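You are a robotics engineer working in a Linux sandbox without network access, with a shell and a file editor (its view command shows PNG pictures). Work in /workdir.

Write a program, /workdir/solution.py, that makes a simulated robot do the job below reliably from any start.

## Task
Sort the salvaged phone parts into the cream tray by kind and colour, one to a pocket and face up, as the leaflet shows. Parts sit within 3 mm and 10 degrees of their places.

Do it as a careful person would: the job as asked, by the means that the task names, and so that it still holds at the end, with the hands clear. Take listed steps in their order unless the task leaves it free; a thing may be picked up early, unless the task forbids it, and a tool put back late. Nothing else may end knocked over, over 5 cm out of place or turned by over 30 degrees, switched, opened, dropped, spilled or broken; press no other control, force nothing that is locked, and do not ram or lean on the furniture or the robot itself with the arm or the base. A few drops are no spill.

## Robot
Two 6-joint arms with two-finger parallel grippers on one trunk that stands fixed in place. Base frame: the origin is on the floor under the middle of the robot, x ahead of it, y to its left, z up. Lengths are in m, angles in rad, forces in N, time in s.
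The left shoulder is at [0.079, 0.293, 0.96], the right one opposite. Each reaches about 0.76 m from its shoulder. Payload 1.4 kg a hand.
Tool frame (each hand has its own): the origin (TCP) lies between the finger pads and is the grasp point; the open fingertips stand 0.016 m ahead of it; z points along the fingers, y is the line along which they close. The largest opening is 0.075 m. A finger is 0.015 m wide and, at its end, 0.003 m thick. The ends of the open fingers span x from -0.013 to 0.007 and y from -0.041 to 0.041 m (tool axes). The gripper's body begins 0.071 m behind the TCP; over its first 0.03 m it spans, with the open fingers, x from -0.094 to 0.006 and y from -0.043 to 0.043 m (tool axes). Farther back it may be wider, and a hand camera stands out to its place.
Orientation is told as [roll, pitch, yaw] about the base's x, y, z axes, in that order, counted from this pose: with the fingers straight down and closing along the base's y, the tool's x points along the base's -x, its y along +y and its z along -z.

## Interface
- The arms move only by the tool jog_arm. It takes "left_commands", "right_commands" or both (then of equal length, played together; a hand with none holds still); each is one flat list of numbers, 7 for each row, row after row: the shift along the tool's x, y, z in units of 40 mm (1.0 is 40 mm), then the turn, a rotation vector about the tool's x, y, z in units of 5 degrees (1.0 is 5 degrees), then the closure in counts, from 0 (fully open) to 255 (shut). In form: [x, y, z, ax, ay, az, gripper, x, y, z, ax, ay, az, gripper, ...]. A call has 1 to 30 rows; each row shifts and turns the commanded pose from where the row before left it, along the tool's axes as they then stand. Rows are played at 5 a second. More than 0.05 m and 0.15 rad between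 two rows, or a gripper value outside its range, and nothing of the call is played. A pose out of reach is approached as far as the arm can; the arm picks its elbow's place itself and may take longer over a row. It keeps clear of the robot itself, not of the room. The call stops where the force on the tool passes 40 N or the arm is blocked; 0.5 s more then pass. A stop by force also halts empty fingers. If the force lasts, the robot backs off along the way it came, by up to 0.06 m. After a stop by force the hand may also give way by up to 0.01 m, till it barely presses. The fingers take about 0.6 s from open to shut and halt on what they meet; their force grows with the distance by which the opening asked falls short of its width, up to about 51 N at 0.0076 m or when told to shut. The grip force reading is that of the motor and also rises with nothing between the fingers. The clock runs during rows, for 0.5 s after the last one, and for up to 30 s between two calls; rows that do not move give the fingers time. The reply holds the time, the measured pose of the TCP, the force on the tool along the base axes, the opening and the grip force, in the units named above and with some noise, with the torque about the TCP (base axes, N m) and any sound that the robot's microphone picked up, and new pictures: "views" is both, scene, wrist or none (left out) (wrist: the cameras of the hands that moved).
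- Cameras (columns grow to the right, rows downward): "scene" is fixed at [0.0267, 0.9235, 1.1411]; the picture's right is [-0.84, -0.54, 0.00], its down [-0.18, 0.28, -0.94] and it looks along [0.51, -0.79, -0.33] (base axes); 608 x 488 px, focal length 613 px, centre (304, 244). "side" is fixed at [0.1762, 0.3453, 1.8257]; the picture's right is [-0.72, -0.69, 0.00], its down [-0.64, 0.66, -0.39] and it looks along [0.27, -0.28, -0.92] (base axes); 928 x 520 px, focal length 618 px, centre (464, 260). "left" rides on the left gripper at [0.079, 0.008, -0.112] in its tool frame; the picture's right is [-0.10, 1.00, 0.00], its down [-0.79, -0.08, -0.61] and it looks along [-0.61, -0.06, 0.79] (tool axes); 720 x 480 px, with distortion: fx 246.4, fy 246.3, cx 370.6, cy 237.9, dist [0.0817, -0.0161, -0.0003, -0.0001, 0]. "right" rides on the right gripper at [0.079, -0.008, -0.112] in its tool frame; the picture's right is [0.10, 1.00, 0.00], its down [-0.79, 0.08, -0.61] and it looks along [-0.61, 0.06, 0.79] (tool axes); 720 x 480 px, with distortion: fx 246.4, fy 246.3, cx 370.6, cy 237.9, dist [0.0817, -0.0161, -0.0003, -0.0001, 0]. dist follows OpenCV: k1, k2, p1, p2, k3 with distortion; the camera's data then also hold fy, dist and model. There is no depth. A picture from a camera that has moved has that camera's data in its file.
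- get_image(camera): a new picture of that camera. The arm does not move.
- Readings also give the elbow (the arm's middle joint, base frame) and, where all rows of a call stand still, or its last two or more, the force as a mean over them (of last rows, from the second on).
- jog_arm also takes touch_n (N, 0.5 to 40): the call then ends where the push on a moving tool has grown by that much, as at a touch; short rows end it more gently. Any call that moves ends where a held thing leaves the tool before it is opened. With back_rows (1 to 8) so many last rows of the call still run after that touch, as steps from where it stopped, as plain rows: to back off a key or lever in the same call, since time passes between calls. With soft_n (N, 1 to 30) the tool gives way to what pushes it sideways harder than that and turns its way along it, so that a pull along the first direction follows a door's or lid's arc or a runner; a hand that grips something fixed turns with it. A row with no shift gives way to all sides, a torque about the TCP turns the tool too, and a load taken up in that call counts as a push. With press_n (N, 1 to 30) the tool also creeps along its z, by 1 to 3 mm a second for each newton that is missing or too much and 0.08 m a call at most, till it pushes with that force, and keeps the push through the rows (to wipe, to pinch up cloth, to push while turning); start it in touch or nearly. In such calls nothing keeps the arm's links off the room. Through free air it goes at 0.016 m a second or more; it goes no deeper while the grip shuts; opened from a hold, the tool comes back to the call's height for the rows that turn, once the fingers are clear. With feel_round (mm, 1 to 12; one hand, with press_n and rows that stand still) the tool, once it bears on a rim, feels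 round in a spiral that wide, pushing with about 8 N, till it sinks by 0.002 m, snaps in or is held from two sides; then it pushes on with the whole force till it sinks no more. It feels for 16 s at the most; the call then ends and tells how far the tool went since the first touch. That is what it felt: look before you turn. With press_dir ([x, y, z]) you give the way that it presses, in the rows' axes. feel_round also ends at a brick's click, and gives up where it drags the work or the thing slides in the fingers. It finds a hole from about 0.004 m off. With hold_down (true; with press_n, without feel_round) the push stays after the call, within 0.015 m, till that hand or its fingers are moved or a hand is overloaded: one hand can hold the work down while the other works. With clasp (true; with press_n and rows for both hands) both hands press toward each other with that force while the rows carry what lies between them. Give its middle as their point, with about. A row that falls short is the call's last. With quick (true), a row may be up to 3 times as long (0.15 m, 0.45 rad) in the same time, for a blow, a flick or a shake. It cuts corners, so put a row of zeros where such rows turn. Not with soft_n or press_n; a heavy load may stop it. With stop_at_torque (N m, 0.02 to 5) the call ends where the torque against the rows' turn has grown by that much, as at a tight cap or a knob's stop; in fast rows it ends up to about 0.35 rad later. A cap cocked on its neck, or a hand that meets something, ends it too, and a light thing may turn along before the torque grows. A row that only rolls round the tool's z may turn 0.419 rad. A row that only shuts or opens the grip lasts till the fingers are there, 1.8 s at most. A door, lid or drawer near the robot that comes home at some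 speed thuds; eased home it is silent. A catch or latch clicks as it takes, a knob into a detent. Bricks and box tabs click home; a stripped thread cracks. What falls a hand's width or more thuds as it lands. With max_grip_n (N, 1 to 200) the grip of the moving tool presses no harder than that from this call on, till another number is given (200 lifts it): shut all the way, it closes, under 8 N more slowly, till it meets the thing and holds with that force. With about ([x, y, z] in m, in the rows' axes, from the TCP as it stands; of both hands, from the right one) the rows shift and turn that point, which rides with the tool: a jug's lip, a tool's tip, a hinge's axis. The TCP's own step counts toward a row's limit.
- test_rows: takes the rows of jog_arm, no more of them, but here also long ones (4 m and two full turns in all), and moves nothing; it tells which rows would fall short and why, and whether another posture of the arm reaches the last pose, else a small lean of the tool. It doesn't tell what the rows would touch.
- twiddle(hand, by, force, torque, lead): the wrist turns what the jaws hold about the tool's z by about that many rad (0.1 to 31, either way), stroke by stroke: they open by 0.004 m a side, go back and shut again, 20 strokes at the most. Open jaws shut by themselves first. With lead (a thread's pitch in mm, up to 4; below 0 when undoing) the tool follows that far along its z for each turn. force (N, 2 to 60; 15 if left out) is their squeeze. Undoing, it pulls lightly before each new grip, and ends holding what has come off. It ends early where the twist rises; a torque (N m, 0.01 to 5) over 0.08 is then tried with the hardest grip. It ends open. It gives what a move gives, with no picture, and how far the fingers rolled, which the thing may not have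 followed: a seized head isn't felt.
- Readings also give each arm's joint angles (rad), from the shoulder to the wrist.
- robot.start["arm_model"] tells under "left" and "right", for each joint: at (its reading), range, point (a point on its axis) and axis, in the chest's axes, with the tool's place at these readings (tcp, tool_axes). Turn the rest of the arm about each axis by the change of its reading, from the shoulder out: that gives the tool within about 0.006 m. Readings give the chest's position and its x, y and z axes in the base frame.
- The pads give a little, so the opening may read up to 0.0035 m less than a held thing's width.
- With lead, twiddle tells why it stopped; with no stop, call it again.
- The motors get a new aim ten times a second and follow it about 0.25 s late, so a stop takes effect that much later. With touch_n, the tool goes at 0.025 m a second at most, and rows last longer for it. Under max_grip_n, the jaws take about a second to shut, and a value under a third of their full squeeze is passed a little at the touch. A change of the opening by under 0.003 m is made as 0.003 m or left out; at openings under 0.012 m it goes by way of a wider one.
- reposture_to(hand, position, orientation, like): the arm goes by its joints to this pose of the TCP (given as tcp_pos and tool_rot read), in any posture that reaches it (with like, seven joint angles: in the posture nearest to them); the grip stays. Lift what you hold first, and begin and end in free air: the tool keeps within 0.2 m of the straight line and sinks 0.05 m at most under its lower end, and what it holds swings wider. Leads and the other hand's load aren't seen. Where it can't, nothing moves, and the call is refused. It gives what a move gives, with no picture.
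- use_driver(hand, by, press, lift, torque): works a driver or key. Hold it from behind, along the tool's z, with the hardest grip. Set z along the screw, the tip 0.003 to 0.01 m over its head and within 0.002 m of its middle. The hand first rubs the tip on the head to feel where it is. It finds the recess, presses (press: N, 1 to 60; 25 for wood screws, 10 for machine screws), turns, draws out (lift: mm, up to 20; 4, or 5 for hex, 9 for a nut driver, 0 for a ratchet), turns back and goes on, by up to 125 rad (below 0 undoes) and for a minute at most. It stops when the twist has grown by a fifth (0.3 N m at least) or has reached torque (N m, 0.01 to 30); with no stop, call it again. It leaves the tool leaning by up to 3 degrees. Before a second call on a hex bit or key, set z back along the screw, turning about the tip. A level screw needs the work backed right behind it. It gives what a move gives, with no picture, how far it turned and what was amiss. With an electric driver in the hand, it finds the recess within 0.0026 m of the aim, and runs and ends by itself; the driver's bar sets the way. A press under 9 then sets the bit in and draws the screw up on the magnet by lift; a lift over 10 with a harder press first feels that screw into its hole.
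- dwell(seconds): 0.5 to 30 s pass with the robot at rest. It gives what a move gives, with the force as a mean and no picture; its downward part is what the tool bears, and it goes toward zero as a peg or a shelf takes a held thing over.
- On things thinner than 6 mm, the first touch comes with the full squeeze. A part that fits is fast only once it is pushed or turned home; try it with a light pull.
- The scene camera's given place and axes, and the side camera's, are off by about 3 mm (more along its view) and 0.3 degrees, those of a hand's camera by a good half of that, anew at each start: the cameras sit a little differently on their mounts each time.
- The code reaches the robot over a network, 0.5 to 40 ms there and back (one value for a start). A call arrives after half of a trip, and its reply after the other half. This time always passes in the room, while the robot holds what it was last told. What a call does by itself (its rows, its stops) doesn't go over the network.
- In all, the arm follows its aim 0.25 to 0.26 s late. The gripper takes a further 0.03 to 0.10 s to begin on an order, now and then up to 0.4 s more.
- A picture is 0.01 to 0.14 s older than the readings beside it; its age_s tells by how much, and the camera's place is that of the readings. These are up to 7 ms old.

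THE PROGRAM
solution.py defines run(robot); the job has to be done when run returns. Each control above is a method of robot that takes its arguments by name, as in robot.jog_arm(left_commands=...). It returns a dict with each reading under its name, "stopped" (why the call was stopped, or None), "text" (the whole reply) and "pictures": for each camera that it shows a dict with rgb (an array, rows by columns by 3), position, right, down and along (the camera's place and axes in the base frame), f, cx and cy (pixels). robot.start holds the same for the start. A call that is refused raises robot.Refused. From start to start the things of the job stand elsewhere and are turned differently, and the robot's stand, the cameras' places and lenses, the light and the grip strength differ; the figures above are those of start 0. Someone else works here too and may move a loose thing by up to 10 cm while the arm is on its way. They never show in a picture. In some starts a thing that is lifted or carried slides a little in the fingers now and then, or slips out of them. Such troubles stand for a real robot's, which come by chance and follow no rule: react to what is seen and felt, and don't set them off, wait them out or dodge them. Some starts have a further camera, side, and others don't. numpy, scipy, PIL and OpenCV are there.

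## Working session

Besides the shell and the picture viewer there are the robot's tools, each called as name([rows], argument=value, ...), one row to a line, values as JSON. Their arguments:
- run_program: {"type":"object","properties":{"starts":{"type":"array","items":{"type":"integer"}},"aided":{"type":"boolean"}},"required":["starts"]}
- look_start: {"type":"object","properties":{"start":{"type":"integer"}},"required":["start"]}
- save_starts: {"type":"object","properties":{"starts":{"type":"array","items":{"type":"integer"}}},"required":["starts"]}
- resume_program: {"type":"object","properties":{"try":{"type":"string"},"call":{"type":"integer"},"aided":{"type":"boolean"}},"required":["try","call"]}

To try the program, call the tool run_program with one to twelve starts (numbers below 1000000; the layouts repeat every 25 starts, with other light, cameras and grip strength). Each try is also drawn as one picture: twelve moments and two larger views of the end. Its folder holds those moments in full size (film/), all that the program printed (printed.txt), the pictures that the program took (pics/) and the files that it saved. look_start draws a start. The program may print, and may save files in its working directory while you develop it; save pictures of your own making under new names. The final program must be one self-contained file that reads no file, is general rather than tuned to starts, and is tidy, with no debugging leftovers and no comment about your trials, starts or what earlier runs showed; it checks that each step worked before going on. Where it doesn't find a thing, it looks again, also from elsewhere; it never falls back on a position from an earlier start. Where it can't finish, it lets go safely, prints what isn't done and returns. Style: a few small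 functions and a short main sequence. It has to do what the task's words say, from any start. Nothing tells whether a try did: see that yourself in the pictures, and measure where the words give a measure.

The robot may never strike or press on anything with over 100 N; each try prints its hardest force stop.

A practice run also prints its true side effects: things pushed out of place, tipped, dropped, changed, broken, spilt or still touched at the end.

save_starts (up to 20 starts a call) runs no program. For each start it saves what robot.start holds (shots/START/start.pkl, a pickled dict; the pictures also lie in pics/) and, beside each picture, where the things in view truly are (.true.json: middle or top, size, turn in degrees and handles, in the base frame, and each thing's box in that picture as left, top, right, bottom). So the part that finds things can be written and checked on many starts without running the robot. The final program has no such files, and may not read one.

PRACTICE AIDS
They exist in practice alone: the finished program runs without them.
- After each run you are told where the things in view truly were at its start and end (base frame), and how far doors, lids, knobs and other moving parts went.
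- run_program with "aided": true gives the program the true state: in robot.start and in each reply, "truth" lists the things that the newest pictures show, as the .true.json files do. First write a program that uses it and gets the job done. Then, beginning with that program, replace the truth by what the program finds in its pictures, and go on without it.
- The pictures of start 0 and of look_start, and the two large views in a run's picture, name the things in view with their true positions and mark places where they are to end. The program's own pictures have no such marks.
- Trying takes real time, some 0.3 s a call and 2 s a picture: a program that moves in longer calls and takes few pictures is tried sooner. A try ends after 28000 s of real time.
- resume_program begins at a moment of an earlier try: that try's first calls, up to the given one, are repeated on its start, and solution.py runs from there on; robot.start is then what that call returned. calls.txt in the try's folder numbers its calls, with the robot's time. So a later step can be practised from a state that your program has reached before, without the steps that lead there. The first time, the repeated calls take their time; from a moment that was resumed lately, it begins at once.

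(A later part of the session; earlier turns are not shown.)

```bash
cd /workdir/dev; cat p5_scene.py p6_plan.py
```

```text
# ---------------------------------------------------------------- what is known of the table

SURE, CLEAR = 0.25, 0.45  # degrees of trust in a sighting
WORK_AREA = 0.5  # how far to either side of the tray parts are looked for


class Scene:
    def __init__(self):
        self.tray, self.pockets = np.eye(4), [replace(pocket) for pocket in POCKETS]
        self.parts, self.dropped, self.examined, self.mats, self.surveys = [], [], [], {}, 0
        self.draw_ground()

    def draw_ground(self):
        self.ground = np.full(MAP, TABLE, np.float32)
        layers = [(poly, T, z) for T in self.mats.values() for poly, z in ((MAT, MAT_TOP), (RIBS[0], RIB_TOP), (RIBS[1], RIB_TOP))]
        layers += [(RIM, self.tray, 0.01), (FLOOR, self.tray, 0)] + [(poly, self.tray, 0.008) for poly in DIVIDERS]
        for pocket in self.pockets:
            x, y = np.array(pocket.kind.size[:2]) / 2
            layers += [(rect(-x - 3, x + 3, -y - 3, y + 3), pocket.T, WALL), (rect(-x - 1, x + 1, -y - 1, y + 1), pocket.T, 0)]
        for poly, T, z in layers:
            paint(self.ground, poly, T, z)

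    def height(self, p):
        return self.ground[cells(p)]

    def in_tray(self, T):
        return (abs((inv(self.tray) @ T)[:2, 3]) < RIM.max(0) * MM).all()

    def was_examined(self, part):
        return any(gap(part.T, T) < 0.03 for T in self.examined)

    def move_tray(self, T):
        for thing in self.pockets + [part for part in self.parts if self.in_tray(part.T)]:
            thing.T = T @ inv(self.tray) @ thing.T
        self.tray = T
        self.draw_ground()

    def locate(self, part, view, spread):
        enough = 0 if part.kind.tumbled else 0.5 if self.in_tray(part.T) else 0.7 if part.kind is MODULE else 0.55
        return locate(part, view, self.ground, spread, enough)

    def seated_unknown(self, view):
        """Parts that seem to lie in pockets that were taken for empty, as find_parts gives them."""
        pockets = [pocket for pocket in self.pockets if not self.filling(pocket) and view.shows_well(pocket)]
        shares = [fit(pocket.edges, pocket.T, [view], RESTING, (5, 3, 2, 1.5))[1] for pocket in pockets]
        return [(replace(pocket, trust=share ** 2), share) for pocket, share in zip(pockets, shares) if share > 0.5]

    def hiding(self, part):
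        """The known parts of which this may be only another sighting. A missing part that is clearly seen may also lie on a seated one."""
        others = self.loose() if part.trust > CLEAR and self.missing(part) else self.parts
        return [other for other in self.parts if other.hides(part) and (other in others or other.like(part) and gap(other.T, part.T) < 0.004)]

    def notice(self, view):
        """Adds the parts in a picture. Of two in one place the better sighting stays, and of each sort only the best are taken as sure."""
        lost = {pocket.kind.name for pocket in POCKETS if self.surveys and self.missing(pocket)}
        for part, score in self.seated_unknown(view) + find_parts(view, self.ground, lost):
            if abs(part.T[1, 3]) < WORK_AREA and all(other.trust < part.trust for other in self.hiding(part)):
                part.T, share = self.locate(part, view, 0.001)
                part.colour, part.trust = colour_of(part.kind, part.T, view), share * max(score, share)
                least = CLEAR if part.kind in (BOARD_BACK, BEZEL_BACK) else SURE if self.was_examined(part) else 0.15
                if part.colour and view.shows_well(part) and part.trust > least:
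                    self.parts.append(part)
        for part in sorted(self.forget(lambda part: True), key=lambda part: -part.trust):
            if not self.hiding(part):
                part.trust = part.trust if self.missing(part) else min(part.trust, SURE)
                self.parts.append(part)

    def forget(self, which):
        gone = list(filter(which, self.loose()))
        self.parts = [part for part in self.parts if part not in gone]
        return gone

    def heights(self, without):
        """The ground with the other parts on it."""
        heights = self.ground.copy()
        for part in self.parts:
            if part is not without and part.trust > SURE:
                top = apply(part.T, part.layer(part.kind.size[2]))
                np.maximum.at(heights, cells(top), top[:, 2].astype(np.float32))
        return heights

    def rooms(self, T):
        """How far beside a part the fingers may come down. In the tray they must not get outside a pocket's walls."""
        return (0.002,) if self.in_tray(T) else (0.005, 0.003)

    def filling(self, pocket):
        return next((part for part in self.parts if part.trust > SURE and part.fills(pocket)), None)

    def missing(self, part):
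        """How many parts of this sort are not known for sure."""
        return sum(map(part.like, POCKETS)) - sum(other.like(part) and other.trust > SURE for other in self.parts)

    def loose(self):
        seated = [self.filling(pocket) for pocket in self.pockets]
        return [part for part in self.parts if part not in seated]

    def in_the_way(self, part, pocket):
        """A loose part that lies on this part or its pocket, or close beside them."""
        return next((other for other in self.loose() if other is not part and other.trust > SURE and (
            other.touches(pocket, 6) or other.touches(part, 6) and other.kind.size[2] > part.kind.size[2])), None)

    def cover(self):
        """A module on or beside a rib, where it might lie on another part."""
        modules = [part for part in self.loose() if part.kind.tall and part.trust > SURE and not self.in_tray(part.T)
                   and np.isclose(self.height(apply(part.T, part.layer(0, 12))), RIB_TOP).any()]
        return max(modules, key=lambda part: part.T[2, 3], default=None)

    def landmarks(self):
        pairs = [(self.filling(pocket), pocket) for pocket in self.pockets]
        return np.vstack([placed(part.T, part.edges[::3]) if part else placed(pocket.T, pocket.kind.mark) for part, pocket in pairs])

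    def dark_patches(self):
        """The outlines of the labels and parts in the pockets, in the tray's frame."""
        shapes = [pocket.kind.tinted if self.filling(pocket) else pocket.kind.mark[:, :2] / MM for pocket in self.pockets]
        return [shape + pocket.T[:2, 3] / MM for shape, pocket in zip(shapes, POCKETS)]


# ---------------------------------------------------------------- choosing grips

HOVER = 0.03
LEANS = np.radians([-27, -20, -12, 0, 8, 16, 22, 27, 32, 36, 39, 43, 50])
PAD = np.array([(0.007 - u * (0.015 + 0.022 * t), 0, 0.016 - 0.001 * u - 0.029 * t)
                for u in np.linspace(0, 1, 31) for t in np.linspace(0, 0.4, 25)])  # the end of a finger's pad, in the tool's frame
RESTS = sorted(product((-0.155, -0.1, -0.03), np.arange(-0.36, 0.4, 0.035)), key=lambda p: abs(p[1]) + 2 * p[0])  # where parts may wait


@dataclass
class Grip:
    arm: Arm
    kind: Kind
    lean: float
    quarter: int  # quarter turns of the hand against the part

    @property
    def width(self):
        return self.kind.size[1 - self.quarter % 2] * MM

    def on(self, T, slide=0):
        """The hand's pose on a part at T, with the middle of what the slanting fingertips touch at the part's gripping point."""
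        kind, across = self.kind, self.quarter % 2
        H = hand([0, 0, 0], 0, self.lean)
        x, _, z = apply(H, PAD).T
        touching = x[z < z.min() + (3 if kind.tall else 2.5) * MM]
        if T[2, 2] > (0.93 if kind.tall else 0.97):
            middle = np.array([0, 0, kind.size[2] * MM / 2])
            T = level(apply(T, middle) - middle, heading(T))
        point = level(np.r_[kind.grip_at, 0] * np.eye(3)[across] * MM, self.quarter * np.pi / 2)
        return T @ point @ pose([slide - (touching.min() + touching.max()) / 2, 0, kind.tips[0] * MM - z.min()]) @ H

    def headroom(self, heights, H, room):
        """The least height of the hand and its camera over what lies under them, as these close from room beside the part."""
        t, u, v = np.meshgrid([0, 0.06, 0.15, 0.3, 0.5, 0.8], np.linspace(0, 1, 12), np.linspace(0, 1, 7))
        x, y = 0.008 - u * (0.017 + 0.022 * t), self.width / 2 + 0.001 + v * (room + 0.003 + 0.0055 * t)
        P = apply(H, np.vstack([np.stack([x, side * y, 0.016 - 0.03 * t], -1).reshape(-1, 3) for side in (1, -1)]))
        P = np.vstack([P, apply(H, BELLY), apply(H, CAMERA) + np.c_[disc(0.02), np.full(16, -0.016)]])
        return (P[:, 2] - heights[cells(P)]).min()

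    def around(self, T, heights, rooms):
        """For picking a part up: a price, the hand's pose, how far what lies there holds the hand up, and the room beside each finger."""
        options = []
        for room, slide in product(rooms, (0, -0.003, 0.003)):
            H = self.on(T, slide)
            lift = max(0, -self.headroom(heights, H, room))
            too_high = max(0, apply(inv(T) @ raised(H, lift), PAD)[:, 2].min() - self.kind.tips[1] * MM)
            options.append((100 * lift + 1000 * too_high + 150 * (0.005 - room) + 100 * abs(slide), H, lift, room))
        return min(options, key=lambda option: option[0])


def hovering(H):
    """The pose over H in which the fingers are clear of everything and the camera has a fair view of what lies under them."""
    return raised(H, max(0, HOVER - apply(H, np.vstack([PAD, BELLY]))[:, 2].min(), 0.1 - apply(H, CAMERA)[2]))


def grips(arms, kind, T, surroundings=None, across=False, exact=False):
    """The grips with which a part can be set down at T or, given its surroundings, picked up there, with their prices."""
    found = {}
    for arm, lean, quarter in product(arms, LEANS, range(0, 4, 1 if across or kind.symmetry > 1 else 2)):
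        grip = Grip(arm, kind, lean, quarter)
        H = grip.on(T)
        if (strain := arm.strain(H)) < np.inf and arm.strain(hovering(H)) < np.inf:
            key = arm, lean, quarter * (kind.symmetry == 1)
            price = strain + lean ** 2 / 2 + 0.4 * (lean < 0) + (3 + 12 * exact) * max(0, lean - 0.62) + 0.1 * arm.parked + key[2] % 2
            if surroundings:
                face_on = unit(apply(hovering(H), CAMERA) - T[:3, 3]) @ T[:3, 2]
                price += grip.around(T, *surroundings)[0] + 20 * (H[:3, 1] @ T[:3, 2]) ** 2 + 12 * H[2, 1] ** 2 + 10 * max(0, 0.55 - face_on)
            found[key] = min(found.get(key, (np.inf,)), (price, grip), key=lambda f: f[0])
    return found


def link(picks, places):
    """The cheapest way to carry a part: its price, and the grips as they stand to the part at the two ends."""
    ways = [(picks[key][0] + places[key][0], picks[key][1], places[key][1]) for key in picks if key in places]
    return min(ways, key=lambda way: way[0], default=(np.inf, None, None))


def free_rests(heights):
    """Level places with room around them, on the table or a mat."""
    around = (np.c_[disc(0.034, n=60), np.zeros(60)] * np.linspace(0, 1, 12)[:, None, None]).reshape(-1, 3)
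    grounds = [(p, heights[cells(around + [*p, 0])]) for p in RESTS]
    return [pose([*p, z[0]]) for p, z in grounds if np.ptp(z) < MM and z[0] < -2 * MM]


def turning_over(arms, kind):
    """The grips that let a tumbled part go once it has been taken with the greatest lean: a module a quarter turn on, a flat part beyond upright."""
    return {(arm, LEANS[-1], 0): (0, Grip(arm, kind, -0.65 if kind.tall else -0.92, 0)) for arm in arms}


def plan(arms, scene, part, pocket):
    """The next move toward a pocket, or aside if that is None: two grips and where it ends. Where one grip won't do, it ends on the table."""
    kind, heights = part.kind, scene.heights(part)
    here = heights, scene.rooms(part.T)
    across = kind.symmetry == 1 and min((price for price, _ in grips(arms, kind, part.T, here).values()), default=np.inf) > 2.5
    picks, places = grips(arms, kind, part.T, here, across), {}
    if pocket:
        places = turning_over(arms, kind) if kind.tumbled else grips(arms, kind, pocket.T, exact=True)
    best = *link(picks, places), pocket
    rests = [T for T in free_rests(heights) if gap(T, part.T) > 0.03 and (pocket or abs(T[1, 3]) > 0.07)]
    for tried, rest in enumerate(sorted(rests, key=lambda T: 0 if pocket else gap(T, part.T) + T[0, 3])[:8]):
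        if best[0] < 3.5 + tried or not picks:
            break
        for yaw in np.radians(range(0, 360 // kind.symmetry, 45)):
            spot = replace(part, T=rest @ level([0, 0, 0], yaw))
            there = grips(arms, kind, spot.T, (heights, scene.rooms(spot.T)) if kind.tumbled else None, across)
            price, *first = link(picks, there)
            best = min(best, (price + (link(there, places)[0] + 0.5 if pocket else 0), *first, spot), key=lambda way: way[0])
    return best[1:]
```

```bash
cd /workdir/dev; cat p7_moves.py; cat log.py; cat build.sh
```

```text
# ---------------------------------------------------------------- looking

def rise(arm):
    if (hovering(arm.T) - arm.T)[2, 3] < 0.008:
        return True
    if arm.joints(hovering(arm.T)) is None:
        return arm.step(np.array([0, -0.07, 0.02, 0, 0, 0]))
    return arm.go(hovering(arm.T))


def travel(arm, H):
    return rise(arm) and arm.go(hovering(H), 0.006)


def park(arm):
    if not arm.parked:
        rise(arm)
        arm.parked = arm.go(hand(arm.base + [0.3, 0.45 * arm.sign, 0.86]), 0.03)


def take_turn(arms, arm):
    for other in arms:
        if other is not arm:
            park(other)
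    arm.parked = False


def observe(arm, scene):
    """A picture, placed by the tray if that is in sight. What the arm's errors can't explain is a shift of the tray."""
    view = arm.look()
    seen, share, H = arm.sight(view, scene.landmarks())
    if share is not None and share < FOUND and view.T[2, 3] > 0.07:
        T = refind_tray(view, scene.tray, scene.dark_patches(), scene.landmarks())
        if T is not None:
            scene.move_tray(T)
            seen, share, H = arm.sight(view, scene.landmarks())
    if share is not None and share > FOUND:
        if not arm.learn(view, seen, H):
            shift = flattened(arm.reckoned(view)) @ inv(flattened(seen))
            scene.move_tray(shift @ scene.tray)
            seen = shift @ seen
        arm.adopt(view, seen, H)
        view.tray = scene.tray
    return view


def track(part, view, scene, *spreads):
    """Updates a part's pose from a close picture. False if it isn't there. Glare may take its colour away, but gives it no other."""
    for spread in spreads:
        T, share = scene.locate(part, view, spread)
        colour = colour_of(part.kind, T, view)
        least = {MODULE: 0.42 if colour else 0.58, BEZEL_BACK: 0.22}.get(part.kind, 0.38)
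        if share > least and colour in (part.colour, 'black', None):
            part.T, part.trust = T, share * 0.8
            return True
    return False


def calibrate(arm):
    """Finds the tray with this arm's camera, and so where the hand truly is."""
    for x, y, z in ((0.42, 0.05 + 0.08 * arm.sign, 0.93), (0.40, 0.05, 0.86), (0.36, 0.1 * arm.sign, 0.9), (0.46, 0.14 * arm.sign, 0.9)):
        arm.go(hand(arm.base + [x, y, z], 0, 0.15), 0.02)
        view = arm.look()
        T = find_tray(view) if arm.find_fingers(view) else None
        if T is not None:
            view.T = inv(T) @ view.T
            seen, share, H = arm.sight(view, MARKS)
            if share and share > FOUND and arm.learn(view, seen, H):
                return True
    return False


def look_down(arm, scene, spots, yaw=0, height=0.06, slant=0):
    """Pictures from over these spots on the table, with the hand leaning by about slant."""
    views = []
    for x, y in spots:
        poses = [hovering(hand([max(x, arm.base[0] + 0.26), y, height], yaw, lean)) for lean in LEANS[LEANS >= 0]]
        H = min(poses, key=lambda H: arm.strain(H) + (1 + 4 * slant) * abs(norm(H[:2, 2]) - slant))
        if arm.strain(H) < np.inf and rise(arm):
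            arm.opening = WIDE
            views += [observe(arm, scene)] if arm.go(H, 0.012) else []
    return views


def look_around(arms, scene, T, yaws, slant=0):
    """Close pictures of a place from several sides, taken as they are asked for."""
    arm = arms[int(T[1, 3] < -0.04)]
    take_turn(arms, arm)
    for yaw in yaws:
        yield from look_down(arm, scene, [T[:2, 3]], yaw, 0.04 - 0.02 * slant, slant)


def examine(arms, scene, T):
    """Learns anew what lies at a place, and gives the pictures."""
    views = list(look_around(arms, scene, T, (0, 0.7, -0.7)))
    scene.forget(lambda part: gap(part.T, T) < 0.03)
    scene.examined.append(T)
    for view in views:
        scene.notice(view)
    return views


def check_face(arms, scene, part):
    """A holder that may have been dropped lies face down unless a slanting picture shows its recess."""
    if part.kind is HOLDER and any(map(part.like, scene.dropped)):
        if not any(shows_recess(view, part) for view in look_around(arms, scene, part.T, (0, 0.8, -0.8, 1.5, -1.5), 0.55)):
            part.kind, part.trust = HOLDER_BACK, 1


def survey(arm, scene):
    """Looks over this arm's half of the table, each time from other places, for its mat and the parts."""
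    shift, yaw = ((0, 0), (0.025, 0.6), (-0.025, -0.6))[scene.surveys % 3]
    rows = enumerate((0.03, 0.2, 0.36) if arm.sign > 0 else (-0.09, -0.26, -0.42))
    spots = [(x, y + shift) for k, y in rows for x in np.linspace(-0.17 - shift, 0.63 + arm.base[0] if k else 0.04, 4 if k else 3)[::(-1) ** k]]
    views = look_down(arm, scene, spots, yaw)
    mat = find_mat(views)
    if mat is not None:
        scene.mats[arm.side] = mat
        scene.draw_ground()
    for view in views:
        scene.notice(view)


def search_table(arms, scene):
    scene.forget(lambda part: True)
    for arm in sorted(arms, key=lambda arm: arm.parked):
        take_turn(arms, arm)
        survey(arm, scene)
    scene.surveys += 1


def votes(scene, pocket, views):
    """How many more of the three nearest pictures of a pocket show its part well seated than don't."""
    clear = sorted((view for view in views if view.tray is scene.tray and view.shows_well(pocket)), key=lambda view: gap(view.T, pocket.T))
    return sum(1 if track(seen := replace(pocket), view, scene, 0.001) and seen.fills(pocket) else -1 for view in clear[:3])


def check_tray(arms, scene):
    """Looks at the seated parts again, closely if in doubt. One that most pictures don't show well seated is taken to lie on a wall."""
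    views = []
    for arm in sorted(arms, key=lambda arm: arm.parked):
        take_turn(arms, arm)
        spots = [apply(scene.tray, np.array([x, y, 0]))[:2] for y in ((0.11, 0.02) if arm.sign > 0 else (-0.1,)) for x in (-0.07, 0.04)]
        views += look_down(arm, scene, spots)
    for pocket, lead in [(pocket, votes(scene, pocket, views)) for pocket in scene.pockets if scene.filling(pocket)]:
        if lead <= 0:
            scene.parts.remove(scene.filling(pocket))
            lead += votes(scene, pocket, examine(arms, scene, pocket.T))
        if part := scene.filling(pocket):
            check_face(arms, scene, part)
            if lead <= 0:
                part.T, part.trust = raised(part.T, WALL), 1


# ---------------------------------------------------------------- moving parts

class Failed(Exception):
    pass


def need(condition, trouble):
    if not condition:
        raise Failed(trouble)


def holding(grip):
    return grip.arm.opening == 0 and abs(grip.arm.width - grip.width + 0.001) < 0.003


def in_hand(part, grip, view, guess):
    """The held part's pose in the tool's frame. It is looked for farther off if it seems to have slid."""
    view = copy(view)
    view.T, fits = grip.arm.mount, []
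    for spread in (1, 4):
        sigma = np.array([0.001, 0.0005 / spread, 0.001, 0.015, 0.04, 0.015]) * spread
        fits.append(fit(part.edges, guess, [view], sigma, (5 * spread, 5, 3, 2, 1.5)))
    held, share, _ = fits[int(fits[1][1] > max(0.5, fits[0][1] + 0.12))]
    need(share > 0.22, 'it is not seen in the hand')
    return held


def squared(held):
    """A part's pose in the tool's frame after the fingers have centred it and turned it square to their pads."""
    side = max((held[:3, i] * s for i in (0, 1) for s in (1, -1)), key=lambda axis: axis[1])
    return pose(held[:3, 3] * [1, 0, 1], turn(np.cross(side, [0, 1, 0])) @ held[:3, :3])


def levelling(arm, H, held):
    """The hand's axes near the pose H that bring a part which has pivoted between the pads as near to level as the arm allows."""
    tilt = np.cross((H @ held)[:3, 2], [0, 0, 1]) @ H[:3, 1]
    poses = [H @ pose(TIP) @ pose(np.zeros(3), turn([0, share * tilt, 0])) @ pose(-TIP) for share in (1, 0.7, 0.4) if abs(tilt) > 0.15]
    return next((T for T in poses if arm.strain(T) < np.inf), H)[:3, :3]


def pick(scene, part, grip):
    """Lifts a part and gives its pose in the hand."""
    arm = grip.arm
    _, H, lift, room = grip.around(part.T, scene.heights(part), scene.rooms(part.T))
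    arm.opening = grip.width + 2 * room
    need(travel(arm, H), 'the hand did not get there')
    need(track(part, observe(arm, scene), scene, 0.004, 0.008), 'it is not there')
    need(part in scene.loose() or scene.was_examined(part), 'it is in its pocket after all')
    for close in (False, True):
        if close and unit(apply(arm.T, CAMERA) - part.T[:3, 3]) @ part.T[:3, 2] > 0.45:
            track(part, observe(arm, scene), scene, 0.002)
        error = part.T[2, 3] - scene.height(part.T[:3, 3])
        if abs(error) < 0.004 and part.T[2, 2] > 0.997 and not scene.in_tray(part.T):
            part.T, arm.fix = raised(part.T, -error), raised(arm.fix, -error)
        _, H, lift, _ = grip.around(part.T, scene.heights(part), [room])
        above, within = (0.003 * (lift > 0), 0.0003 + room / 4) if close else (0.01, 0.003)
        need(arm.settle(raised(H, lift + above), within, 0.001 + above / 5), 'the hand did not settle')
    for _ in range(3 * (lift > 0)):
        arm.go(raised(H, lift - 0.002 * (not part.kind.tall)), tries=1)
        if arm.miss(H)[2] + lift > -0.001:
            break
    held = squared(inv(arm.T) @ part.T)
    arm.shut()
    need(holding(grip), 'the fingers missed it')
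    part.trust = 0
    need(rise(arm), 'it slipped')
    return held


def place(scene, part, grip, held, goal):
    """Lets the held part go as low over its goal as the fingers can, and looks how it lies."""
    arm, exact = grip.arm, goal in scene.pockets
    for higher in (0, 0.02, 0.04):
        H = raised(hovering(grip.on(goal.T)), higher)
        need(travel(arm, H) and holding(grip), 'it did not get there')
        view = observe(arm, scene)
        if seen := not exact or view.tray is not None and gap(grip.on(goal.T), H) < 0.01:
            break
    need(seen, 'the tray is not seen')
    held = in_hand(part, grip, view, held)
    R = levelling(arm, grip.on(goal.T), held)
    if R[:, 2] @ arm.T[:3, 2] < 0.995:
        need(travel(arm, pose(goal.T[:3, 3] - R @ held[:3, 3], R)), 'it did not get there')
    for attempt in range(6):
        above, within = 0.005 * (attempt == 0), 0.0009 + 0.0001 * attempt if exact else 0.005
        H = pose(goal.T[:3, 3] - R @ held[:3, 3], R)
        lowest = apply(H @ held, np.c_[part.outline() * MM, np.zeros(24)])[:, 2].min() - goal.T[2, 3]
        H = raised(H, max(0.0025 - grip.headroom(scene.heights(part), H, 0.004), 0.002 - lowest))
        if there := norm(arm.miss(H)[:2]) < within and abs(arm.miss(H)[2]) < (0.002 if exact else 0.003):
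            break
        arm.settle(raised(H, above), 0.6 * within + above / 5, 0.0012 + above / 5)
        need(holding(grip), 'it slipped')
        if exact:
            observe(arm, scene)
    need(there, 'the hand did not settle')
    let_go(scene, part, arm, held)
    need(track(part, observe(arm, scene), scene, 0.004), 'it is not where it was put')


def let_go(scene, part, arm, held):
    part.T = flattened(arm.T @ held, scene.height((arm.T @ held)[:3, 3]))
    arm.open(0.007)
    rise(arm)


def put_down(scene, part, grip):
    """Lets go of what the hand holds as low as it can, at a free place if it can get to one."""
    arm, heights = grip.arm, scene.heights(part)
    poses = [grip.on(T @ level([0, 0, 0], yaw)) for T in free_rests(heights) for yaw in np.radians(range(0, 360, 30))]
    H = min(poses, key=lambda H: arm.strain(hovering(H)) - 200 * grip.headroom(heights, H, 0.003) + 2 * gap(H, np.eye(4)), default=arm.T)
    if arm.strain(hovering(H)) < np.inf and travel(arm, H):
        observe(arm, scene)
    arm.settle(raised(arm.T, 0.003 - grip.headroom(heights, arm.T, 0.003)), 0.005, 0.002)
    let_go(scene, part, arm, inv(grip.on(np.eye(4))))


def give_up(scene, part, grip):
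    """Frees the hand after a mishap, and notes its pose so that the next try goes another way."""
    arm = grip.arm
    arm.mishaps.append(arm.T)
    if arm.opening == 0:
        arm.shut()
        if part.trust == 0 and arm.width > 0.005:
            put_down(scene, part, grip)
        else:
            part.T = flattened(arm.T @ pose(TIP))
            arm.open(0.007)


def carry(arms, scene, part, pocket):
    """Takes a part one move toward its pocket, or aside. After a mishap it lets go safely and finds out where things are."""
    check_face(arms, scene, part)
    first, last, goal = plan(arms, scene, part, pocket if part.T[2, 2] > 0.95 else None)
    origin = part.T
    try:
        need(first, 'no grip reaches it')
        take_turn(arms, first.arm)
        held = pick(scene, part, first)
        if part.kind.tumbled and goal is pocket:
            put_down(scene, part, last)
            find_again(arms, scene, part)
        else:
            place(scene, part, last, held, goal)
    except Failed as trouble:
        print(f'Trouble with a {part}: {trouble}.')
        if first:
            give_up(scene, part, last)
        find_again(arms, scene, part)
    if not pocket and gap(part.T, origin) > 0.01:
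        examine(arms, scene, origin)


def find_again(arms, scene, part):
    """Looks for a part where it was last, and failing that on the whole table."""
    if part in scene.loose():
        scene.parts.remove(part)
        scene.dropped.append(part)
        missing = scene.missing(part)
        examine(arms, scene, part.T)
        if scene.missing(part) >= max(missing, 1):
            search_table(arms, scene)


def fill(arms, scene, pocket):
    """Gets a part into this pocket, clearing the way for it and searching the table once if need be."""
    part, searched = None, False
    for _ in range(10):
        if scene.filling(pocket):
            return
        if part not in scene.loose():
            alike = [part for part in scene.loose() if part.like(pocket)]
            part = min(alike, key=lambda part: gap(part.T, pocket.T) - 20 * min(part.trust, 0.33), default=None)
        if part and part.trust <= SURE:
            examine(arms, scene, part.T)
        elif other := scene.in_the_way(part, pocket) if part else pocket.kind is not MODULE and scene.cover():
            carry(arms, scene, other, None)
        elif part:
            on_another = part.touches(pocket, 0) and scene.missing(part) and any(map(part.like, scene.dropped))
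            carry(arms, scene, part, None if on_another else pocket)
        elif not searched:
            search_table(arms, scene)
            searched = True


def run(robot):
    scene, arms = Scene(), [Arm(robot, side) for side in ('left', 'right')]
    for arm in arms:
        take_turn(arms, arm)
        if not calibrate(arm):
            print('Not done: the tray was not found, so no part was sorted.')
            return
        survey(arm, scene)
    scene.surveys += 1
    for _ in range(4):
        for pocket in scene.pockets:
            fill(arms, scene, pocket)
        check_tray(arms, scene)
        empty = [str(pocket) for pocket in scene.pockets if not scene.filling(pocket)]
        if not empty:
            break
    for arm in arms:
        park(arm)
    print(f'Not done: no {", ".join(empty)} in its pocket.' if empty else 'All parts are in their pockets.')


# ================================================================ development wrapper
import pickle, sys, time
np.set_printoptions(precision=1,suppress=True,linewidth=200)
class Cut(Exception): pass
class Recorder:
    def __init__(s,robot):
        s.r=robot;s.start=robot.start;s.Refused=robot.Refused;s.log=[];s.views=[];s.notes=open('notes.txt','w');s.scenes=[];s.locs=[];s.hands=[]
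    def __getattr__(s,name):
        def call(**k):
            if len(s.log)>1500: raise Cut()
            o=getattr(s.r,name)(**k)
            s.log.append((name,k,{**o,'pictures':{c:{a:b for a,b in p.items() if a!='rgb'} for c,p in o.get('pictures',{}).items()}}))
            if o.get("stopped"): note('   STOPPED',str(o['stopped'])[:150])
            elif 'sound' in o['text'] or 'heard' in o['text']: note('   SOUND',[l for l in o['text'].split('\n') if 'sound' in l or 'heard' in l])
            return o
        return call
    def save(s):
        pickle.dump((s.start,s.log),open('log.pkl','wb'))
        pickle.dump([(i,a.side,a.mount,w,v.T,getattr(v,'share',0),n) for i,a,w,v,n in s.views],open('views.pkl','wb'))
        pickle.dump((s.locs,s.hands),open('locs.pkl','wb'));pickle.dump(s.scenes,open('scenes.pkl','wb'));s.notes.close()
REC=None
def note(*a): print(len(REC.log),*a,file=REC.notes,flush=True)
def mm(T,O=np.eye(4)): return diff(T,O)*1e3
def wrap(owner,name):
    def deco(f):
        g=globals() if owner is None else None
        old=g[name] if g else getattr(owner,name)
        new=lambda *a,**k:f(old,*a,**k)
        g.__setitem__(name,new) if g else setattr(owner,name,new)
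    return deco
class Light: pass
def kn(k): return 'side' if k is ON_ITS_SIDE else 'down' if k is MODULE_BACK else k.name+'_back'*k.tumbled
@wrap(Arm,'look')
def _(old,a):
    r=REC
    for k,e in enumerate(r.views[:-30]):
        if isinstance(e[3],View): l=Light();l.T=e[3].T;l.share=getattr(e[3],'share',0);r.views[k]=(*e[:3],l,e[4])
    v=old(a);v.i=len(r.log)-1;v.share=None
    r.views.append((v.i,a,a.width,v,sys._getframe(3).f_code.co_name));return v
@wrap(Arm,'sight')
def _(old,a,v,L):
    o=old(a,v,L);v.share=o[1] and round(float(o[1]),2);v.jump='' if o[0] is None else mm(o[0],a.reckoned(v))[:3];return o
@wrap(Scene,'move_tray')
def _(old,s,T):
    note('TRAY MOVED',mm(T));old(s,T)
@wrap(None,'refind_tray')
def _(old,*a):
    t=time.time();o=old(*a);note('   refind',o is not None,'share',a[0].share,round(time.time()-t,1),'s view',a[0].i);return o
@wrap(None,'observe')
def _(old,a,s):
    v=old(a,s)
    if sys._getframe(2).f_code.co_name=='place': note('   obs',v.share,v.jump)
    return v
@wrap(Arm,'settle')
def _(old,a,T,*p,**k):
    n=len(REC.log);o=old(a,T,*p,**k);note('   settle',o,len(REC.log)-n,-a.miss(T)*1e3);return o
@wrap(Arm,'go')
def _(old,a,T,*p,**k):
    o=old(a,T,*p,**k)
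    if not o: note('   go failed',a.joints(T) is None,-a.miss(T)*1e3)
    return o
@wrap(Arm,'shut')
def _(old,a):
    old(a);note('   shut',round(a.width*1e3,1),'tip',apply(a.T,TIP)*1e3)
@wrap(None,'locate')
def _(old,part,v,*p):
    kind,T=part.kind,part.T;S,s=old(part,v,*p)
    if sys._getframe(3).f_code.co_name=='notice': return S,s
    REC.locs.append((v.i,kn(kind),part.colour,T,p[1],S,s));note('   locate',kn(kind),colour_of(kind,S,v),'share',round(s,2),'moved',mm(S,T)[[0,1,2,5]],'z',round(S[2,3]*1e3,1),'tilt',round(np.degrees(np.arccos(min(1,S[2,2]))),1),'| loc',v.share,v.jump,'view',v.i);return S,s
_fit=fit
@wrap(None,'fit')
def _(old,*a):
    global FITS
    FITS=FITS[-1:]+[old(*a)];return FITS[-1]
FITS=[]
@wrap(None,'in_hand')
def _(old,part,g,v,guess):
    REC.hands.append((v.i,kn(part.kind),part.colour,guess))
    try: return old(part,g,v,guess)
    finally: note('   in hand',mm(FITS[0][0],guess),round(FITS[0][1],2),'wide',mm(FITS[1][0],guess)[[0,2,4]],round(FITS[1][1],2),'view',v.i)
@wrap(None,'plan')
def _(old,arms,scene,part,goal):
    t=time.time();o=a,b,end=old(arms,scene,part,goal)
    note('PLAN',kn(part.kind) if part.kind.tumbled else part,mm(part.T),round(part.trust,2),a and (a.arm.side,round(np.degrees(a.lean)),a.quarter,b.quarter),'to',end is not None and mm(end.T)[[0,1,5]],'s',round(time.time()-t,1))
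    REC.scenes.append((len(REC.log),dict(scene.mats),scene.tray,[(kn(p.kind),p.colour,p.T,p.trust) for p in scene.parts]));return o
@wrap(None,'let_go')
def _(old,scene,part,arm,held):
    T=arm.T@held;g=min(scene.pockets,key=lambda p:gap(p.T,T))
    if scene.in_tray(T): note('   RELEASE',part,mm(T,g.T),'tip z',round(apply(arm.T,TIP)[2]*1e3,1))
    old(scene,part,arm,held)
@wrap(None,'place')
def _(old,scene,part,grip,held,goal):
    old(scene,part,grip,held,goal);note('   LIES',part,mm(part.T,goal.T),scene.in_tray(goal.T) and ('seated' if part not in scene.loose() else 'NOT SEATED'))
@wrap(None,'need')
def _(old,c,t):
    if not c: note('FAILED',t)
    old(c,t)
@wrap(None,'survey')
def _(old,arm,scene):
    note('SURVEY',arm.side);old(arm,scene)
    note('   mats',{k:mm(T)[[0,1,5]] for k,T in scene.mats.items()})
    for p in scene.loose():
        if p.T[1,3]*arm.sign>-.03 and p.trust>.15: note('   seen',kn(p.kind) if p.kind.tumbled else p,mm(p.T),round(p.trust,2))
@wrap(None,'examine')
def _(old,arms,scene,T):
    note('EXAMINE',mm(T)[:3]);V=old(arms,scene,T)
    for p in scene.parts:
        if gap(p.T,T)<.04 or gap(p.T,T)<.12 and p.trust>SURE and p in scene.loose(): note('   there',kn(p.kind) if p.kind.tumbled else p,mm(p.T),round(p.trust,2),p not in scene.loose())
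    return V
@wrap(None,'shows_recess')
def _(old,v,h):
    o=old(v,h);note('   RECESS',h,o,unit(apply(inv(h.T),v.T[:3,3]))*100,'view',v.i);return o
@wrap(None,'votes')
def _(old,scene,k,V):
    o=old(scene,k,V)
    if o<3: note('   votes',k,o)
    return o
@wrap(None,'check_tray')
def _(old,arms,scene):
    note('CHECK');old(arms,scene)
    for k in scene.pockets:
        p=min(scene.parts,key=lambda p:gap(p.T,k.T));note('   FINAL',k,p,mm(p.T,k.T),round(p.trust,2),p.fills(k))
    note('   base',[(a.side,a.base*1e3,a.errors[0]*1e3) for a in arms])
@wrap(None,'run')
def _(old,robot):
    global REC
    REC=Recorder(robot);t=time.time()
    try: old(REC)
    except Cut: print('CUT')
    finally: note('END',round(time.time()-t),'s');REC.save()
cd /workdir/dev; cat p[0-9]_*.py $1 log.py > ../solution.py; python -m py_compile ../solution.py
```

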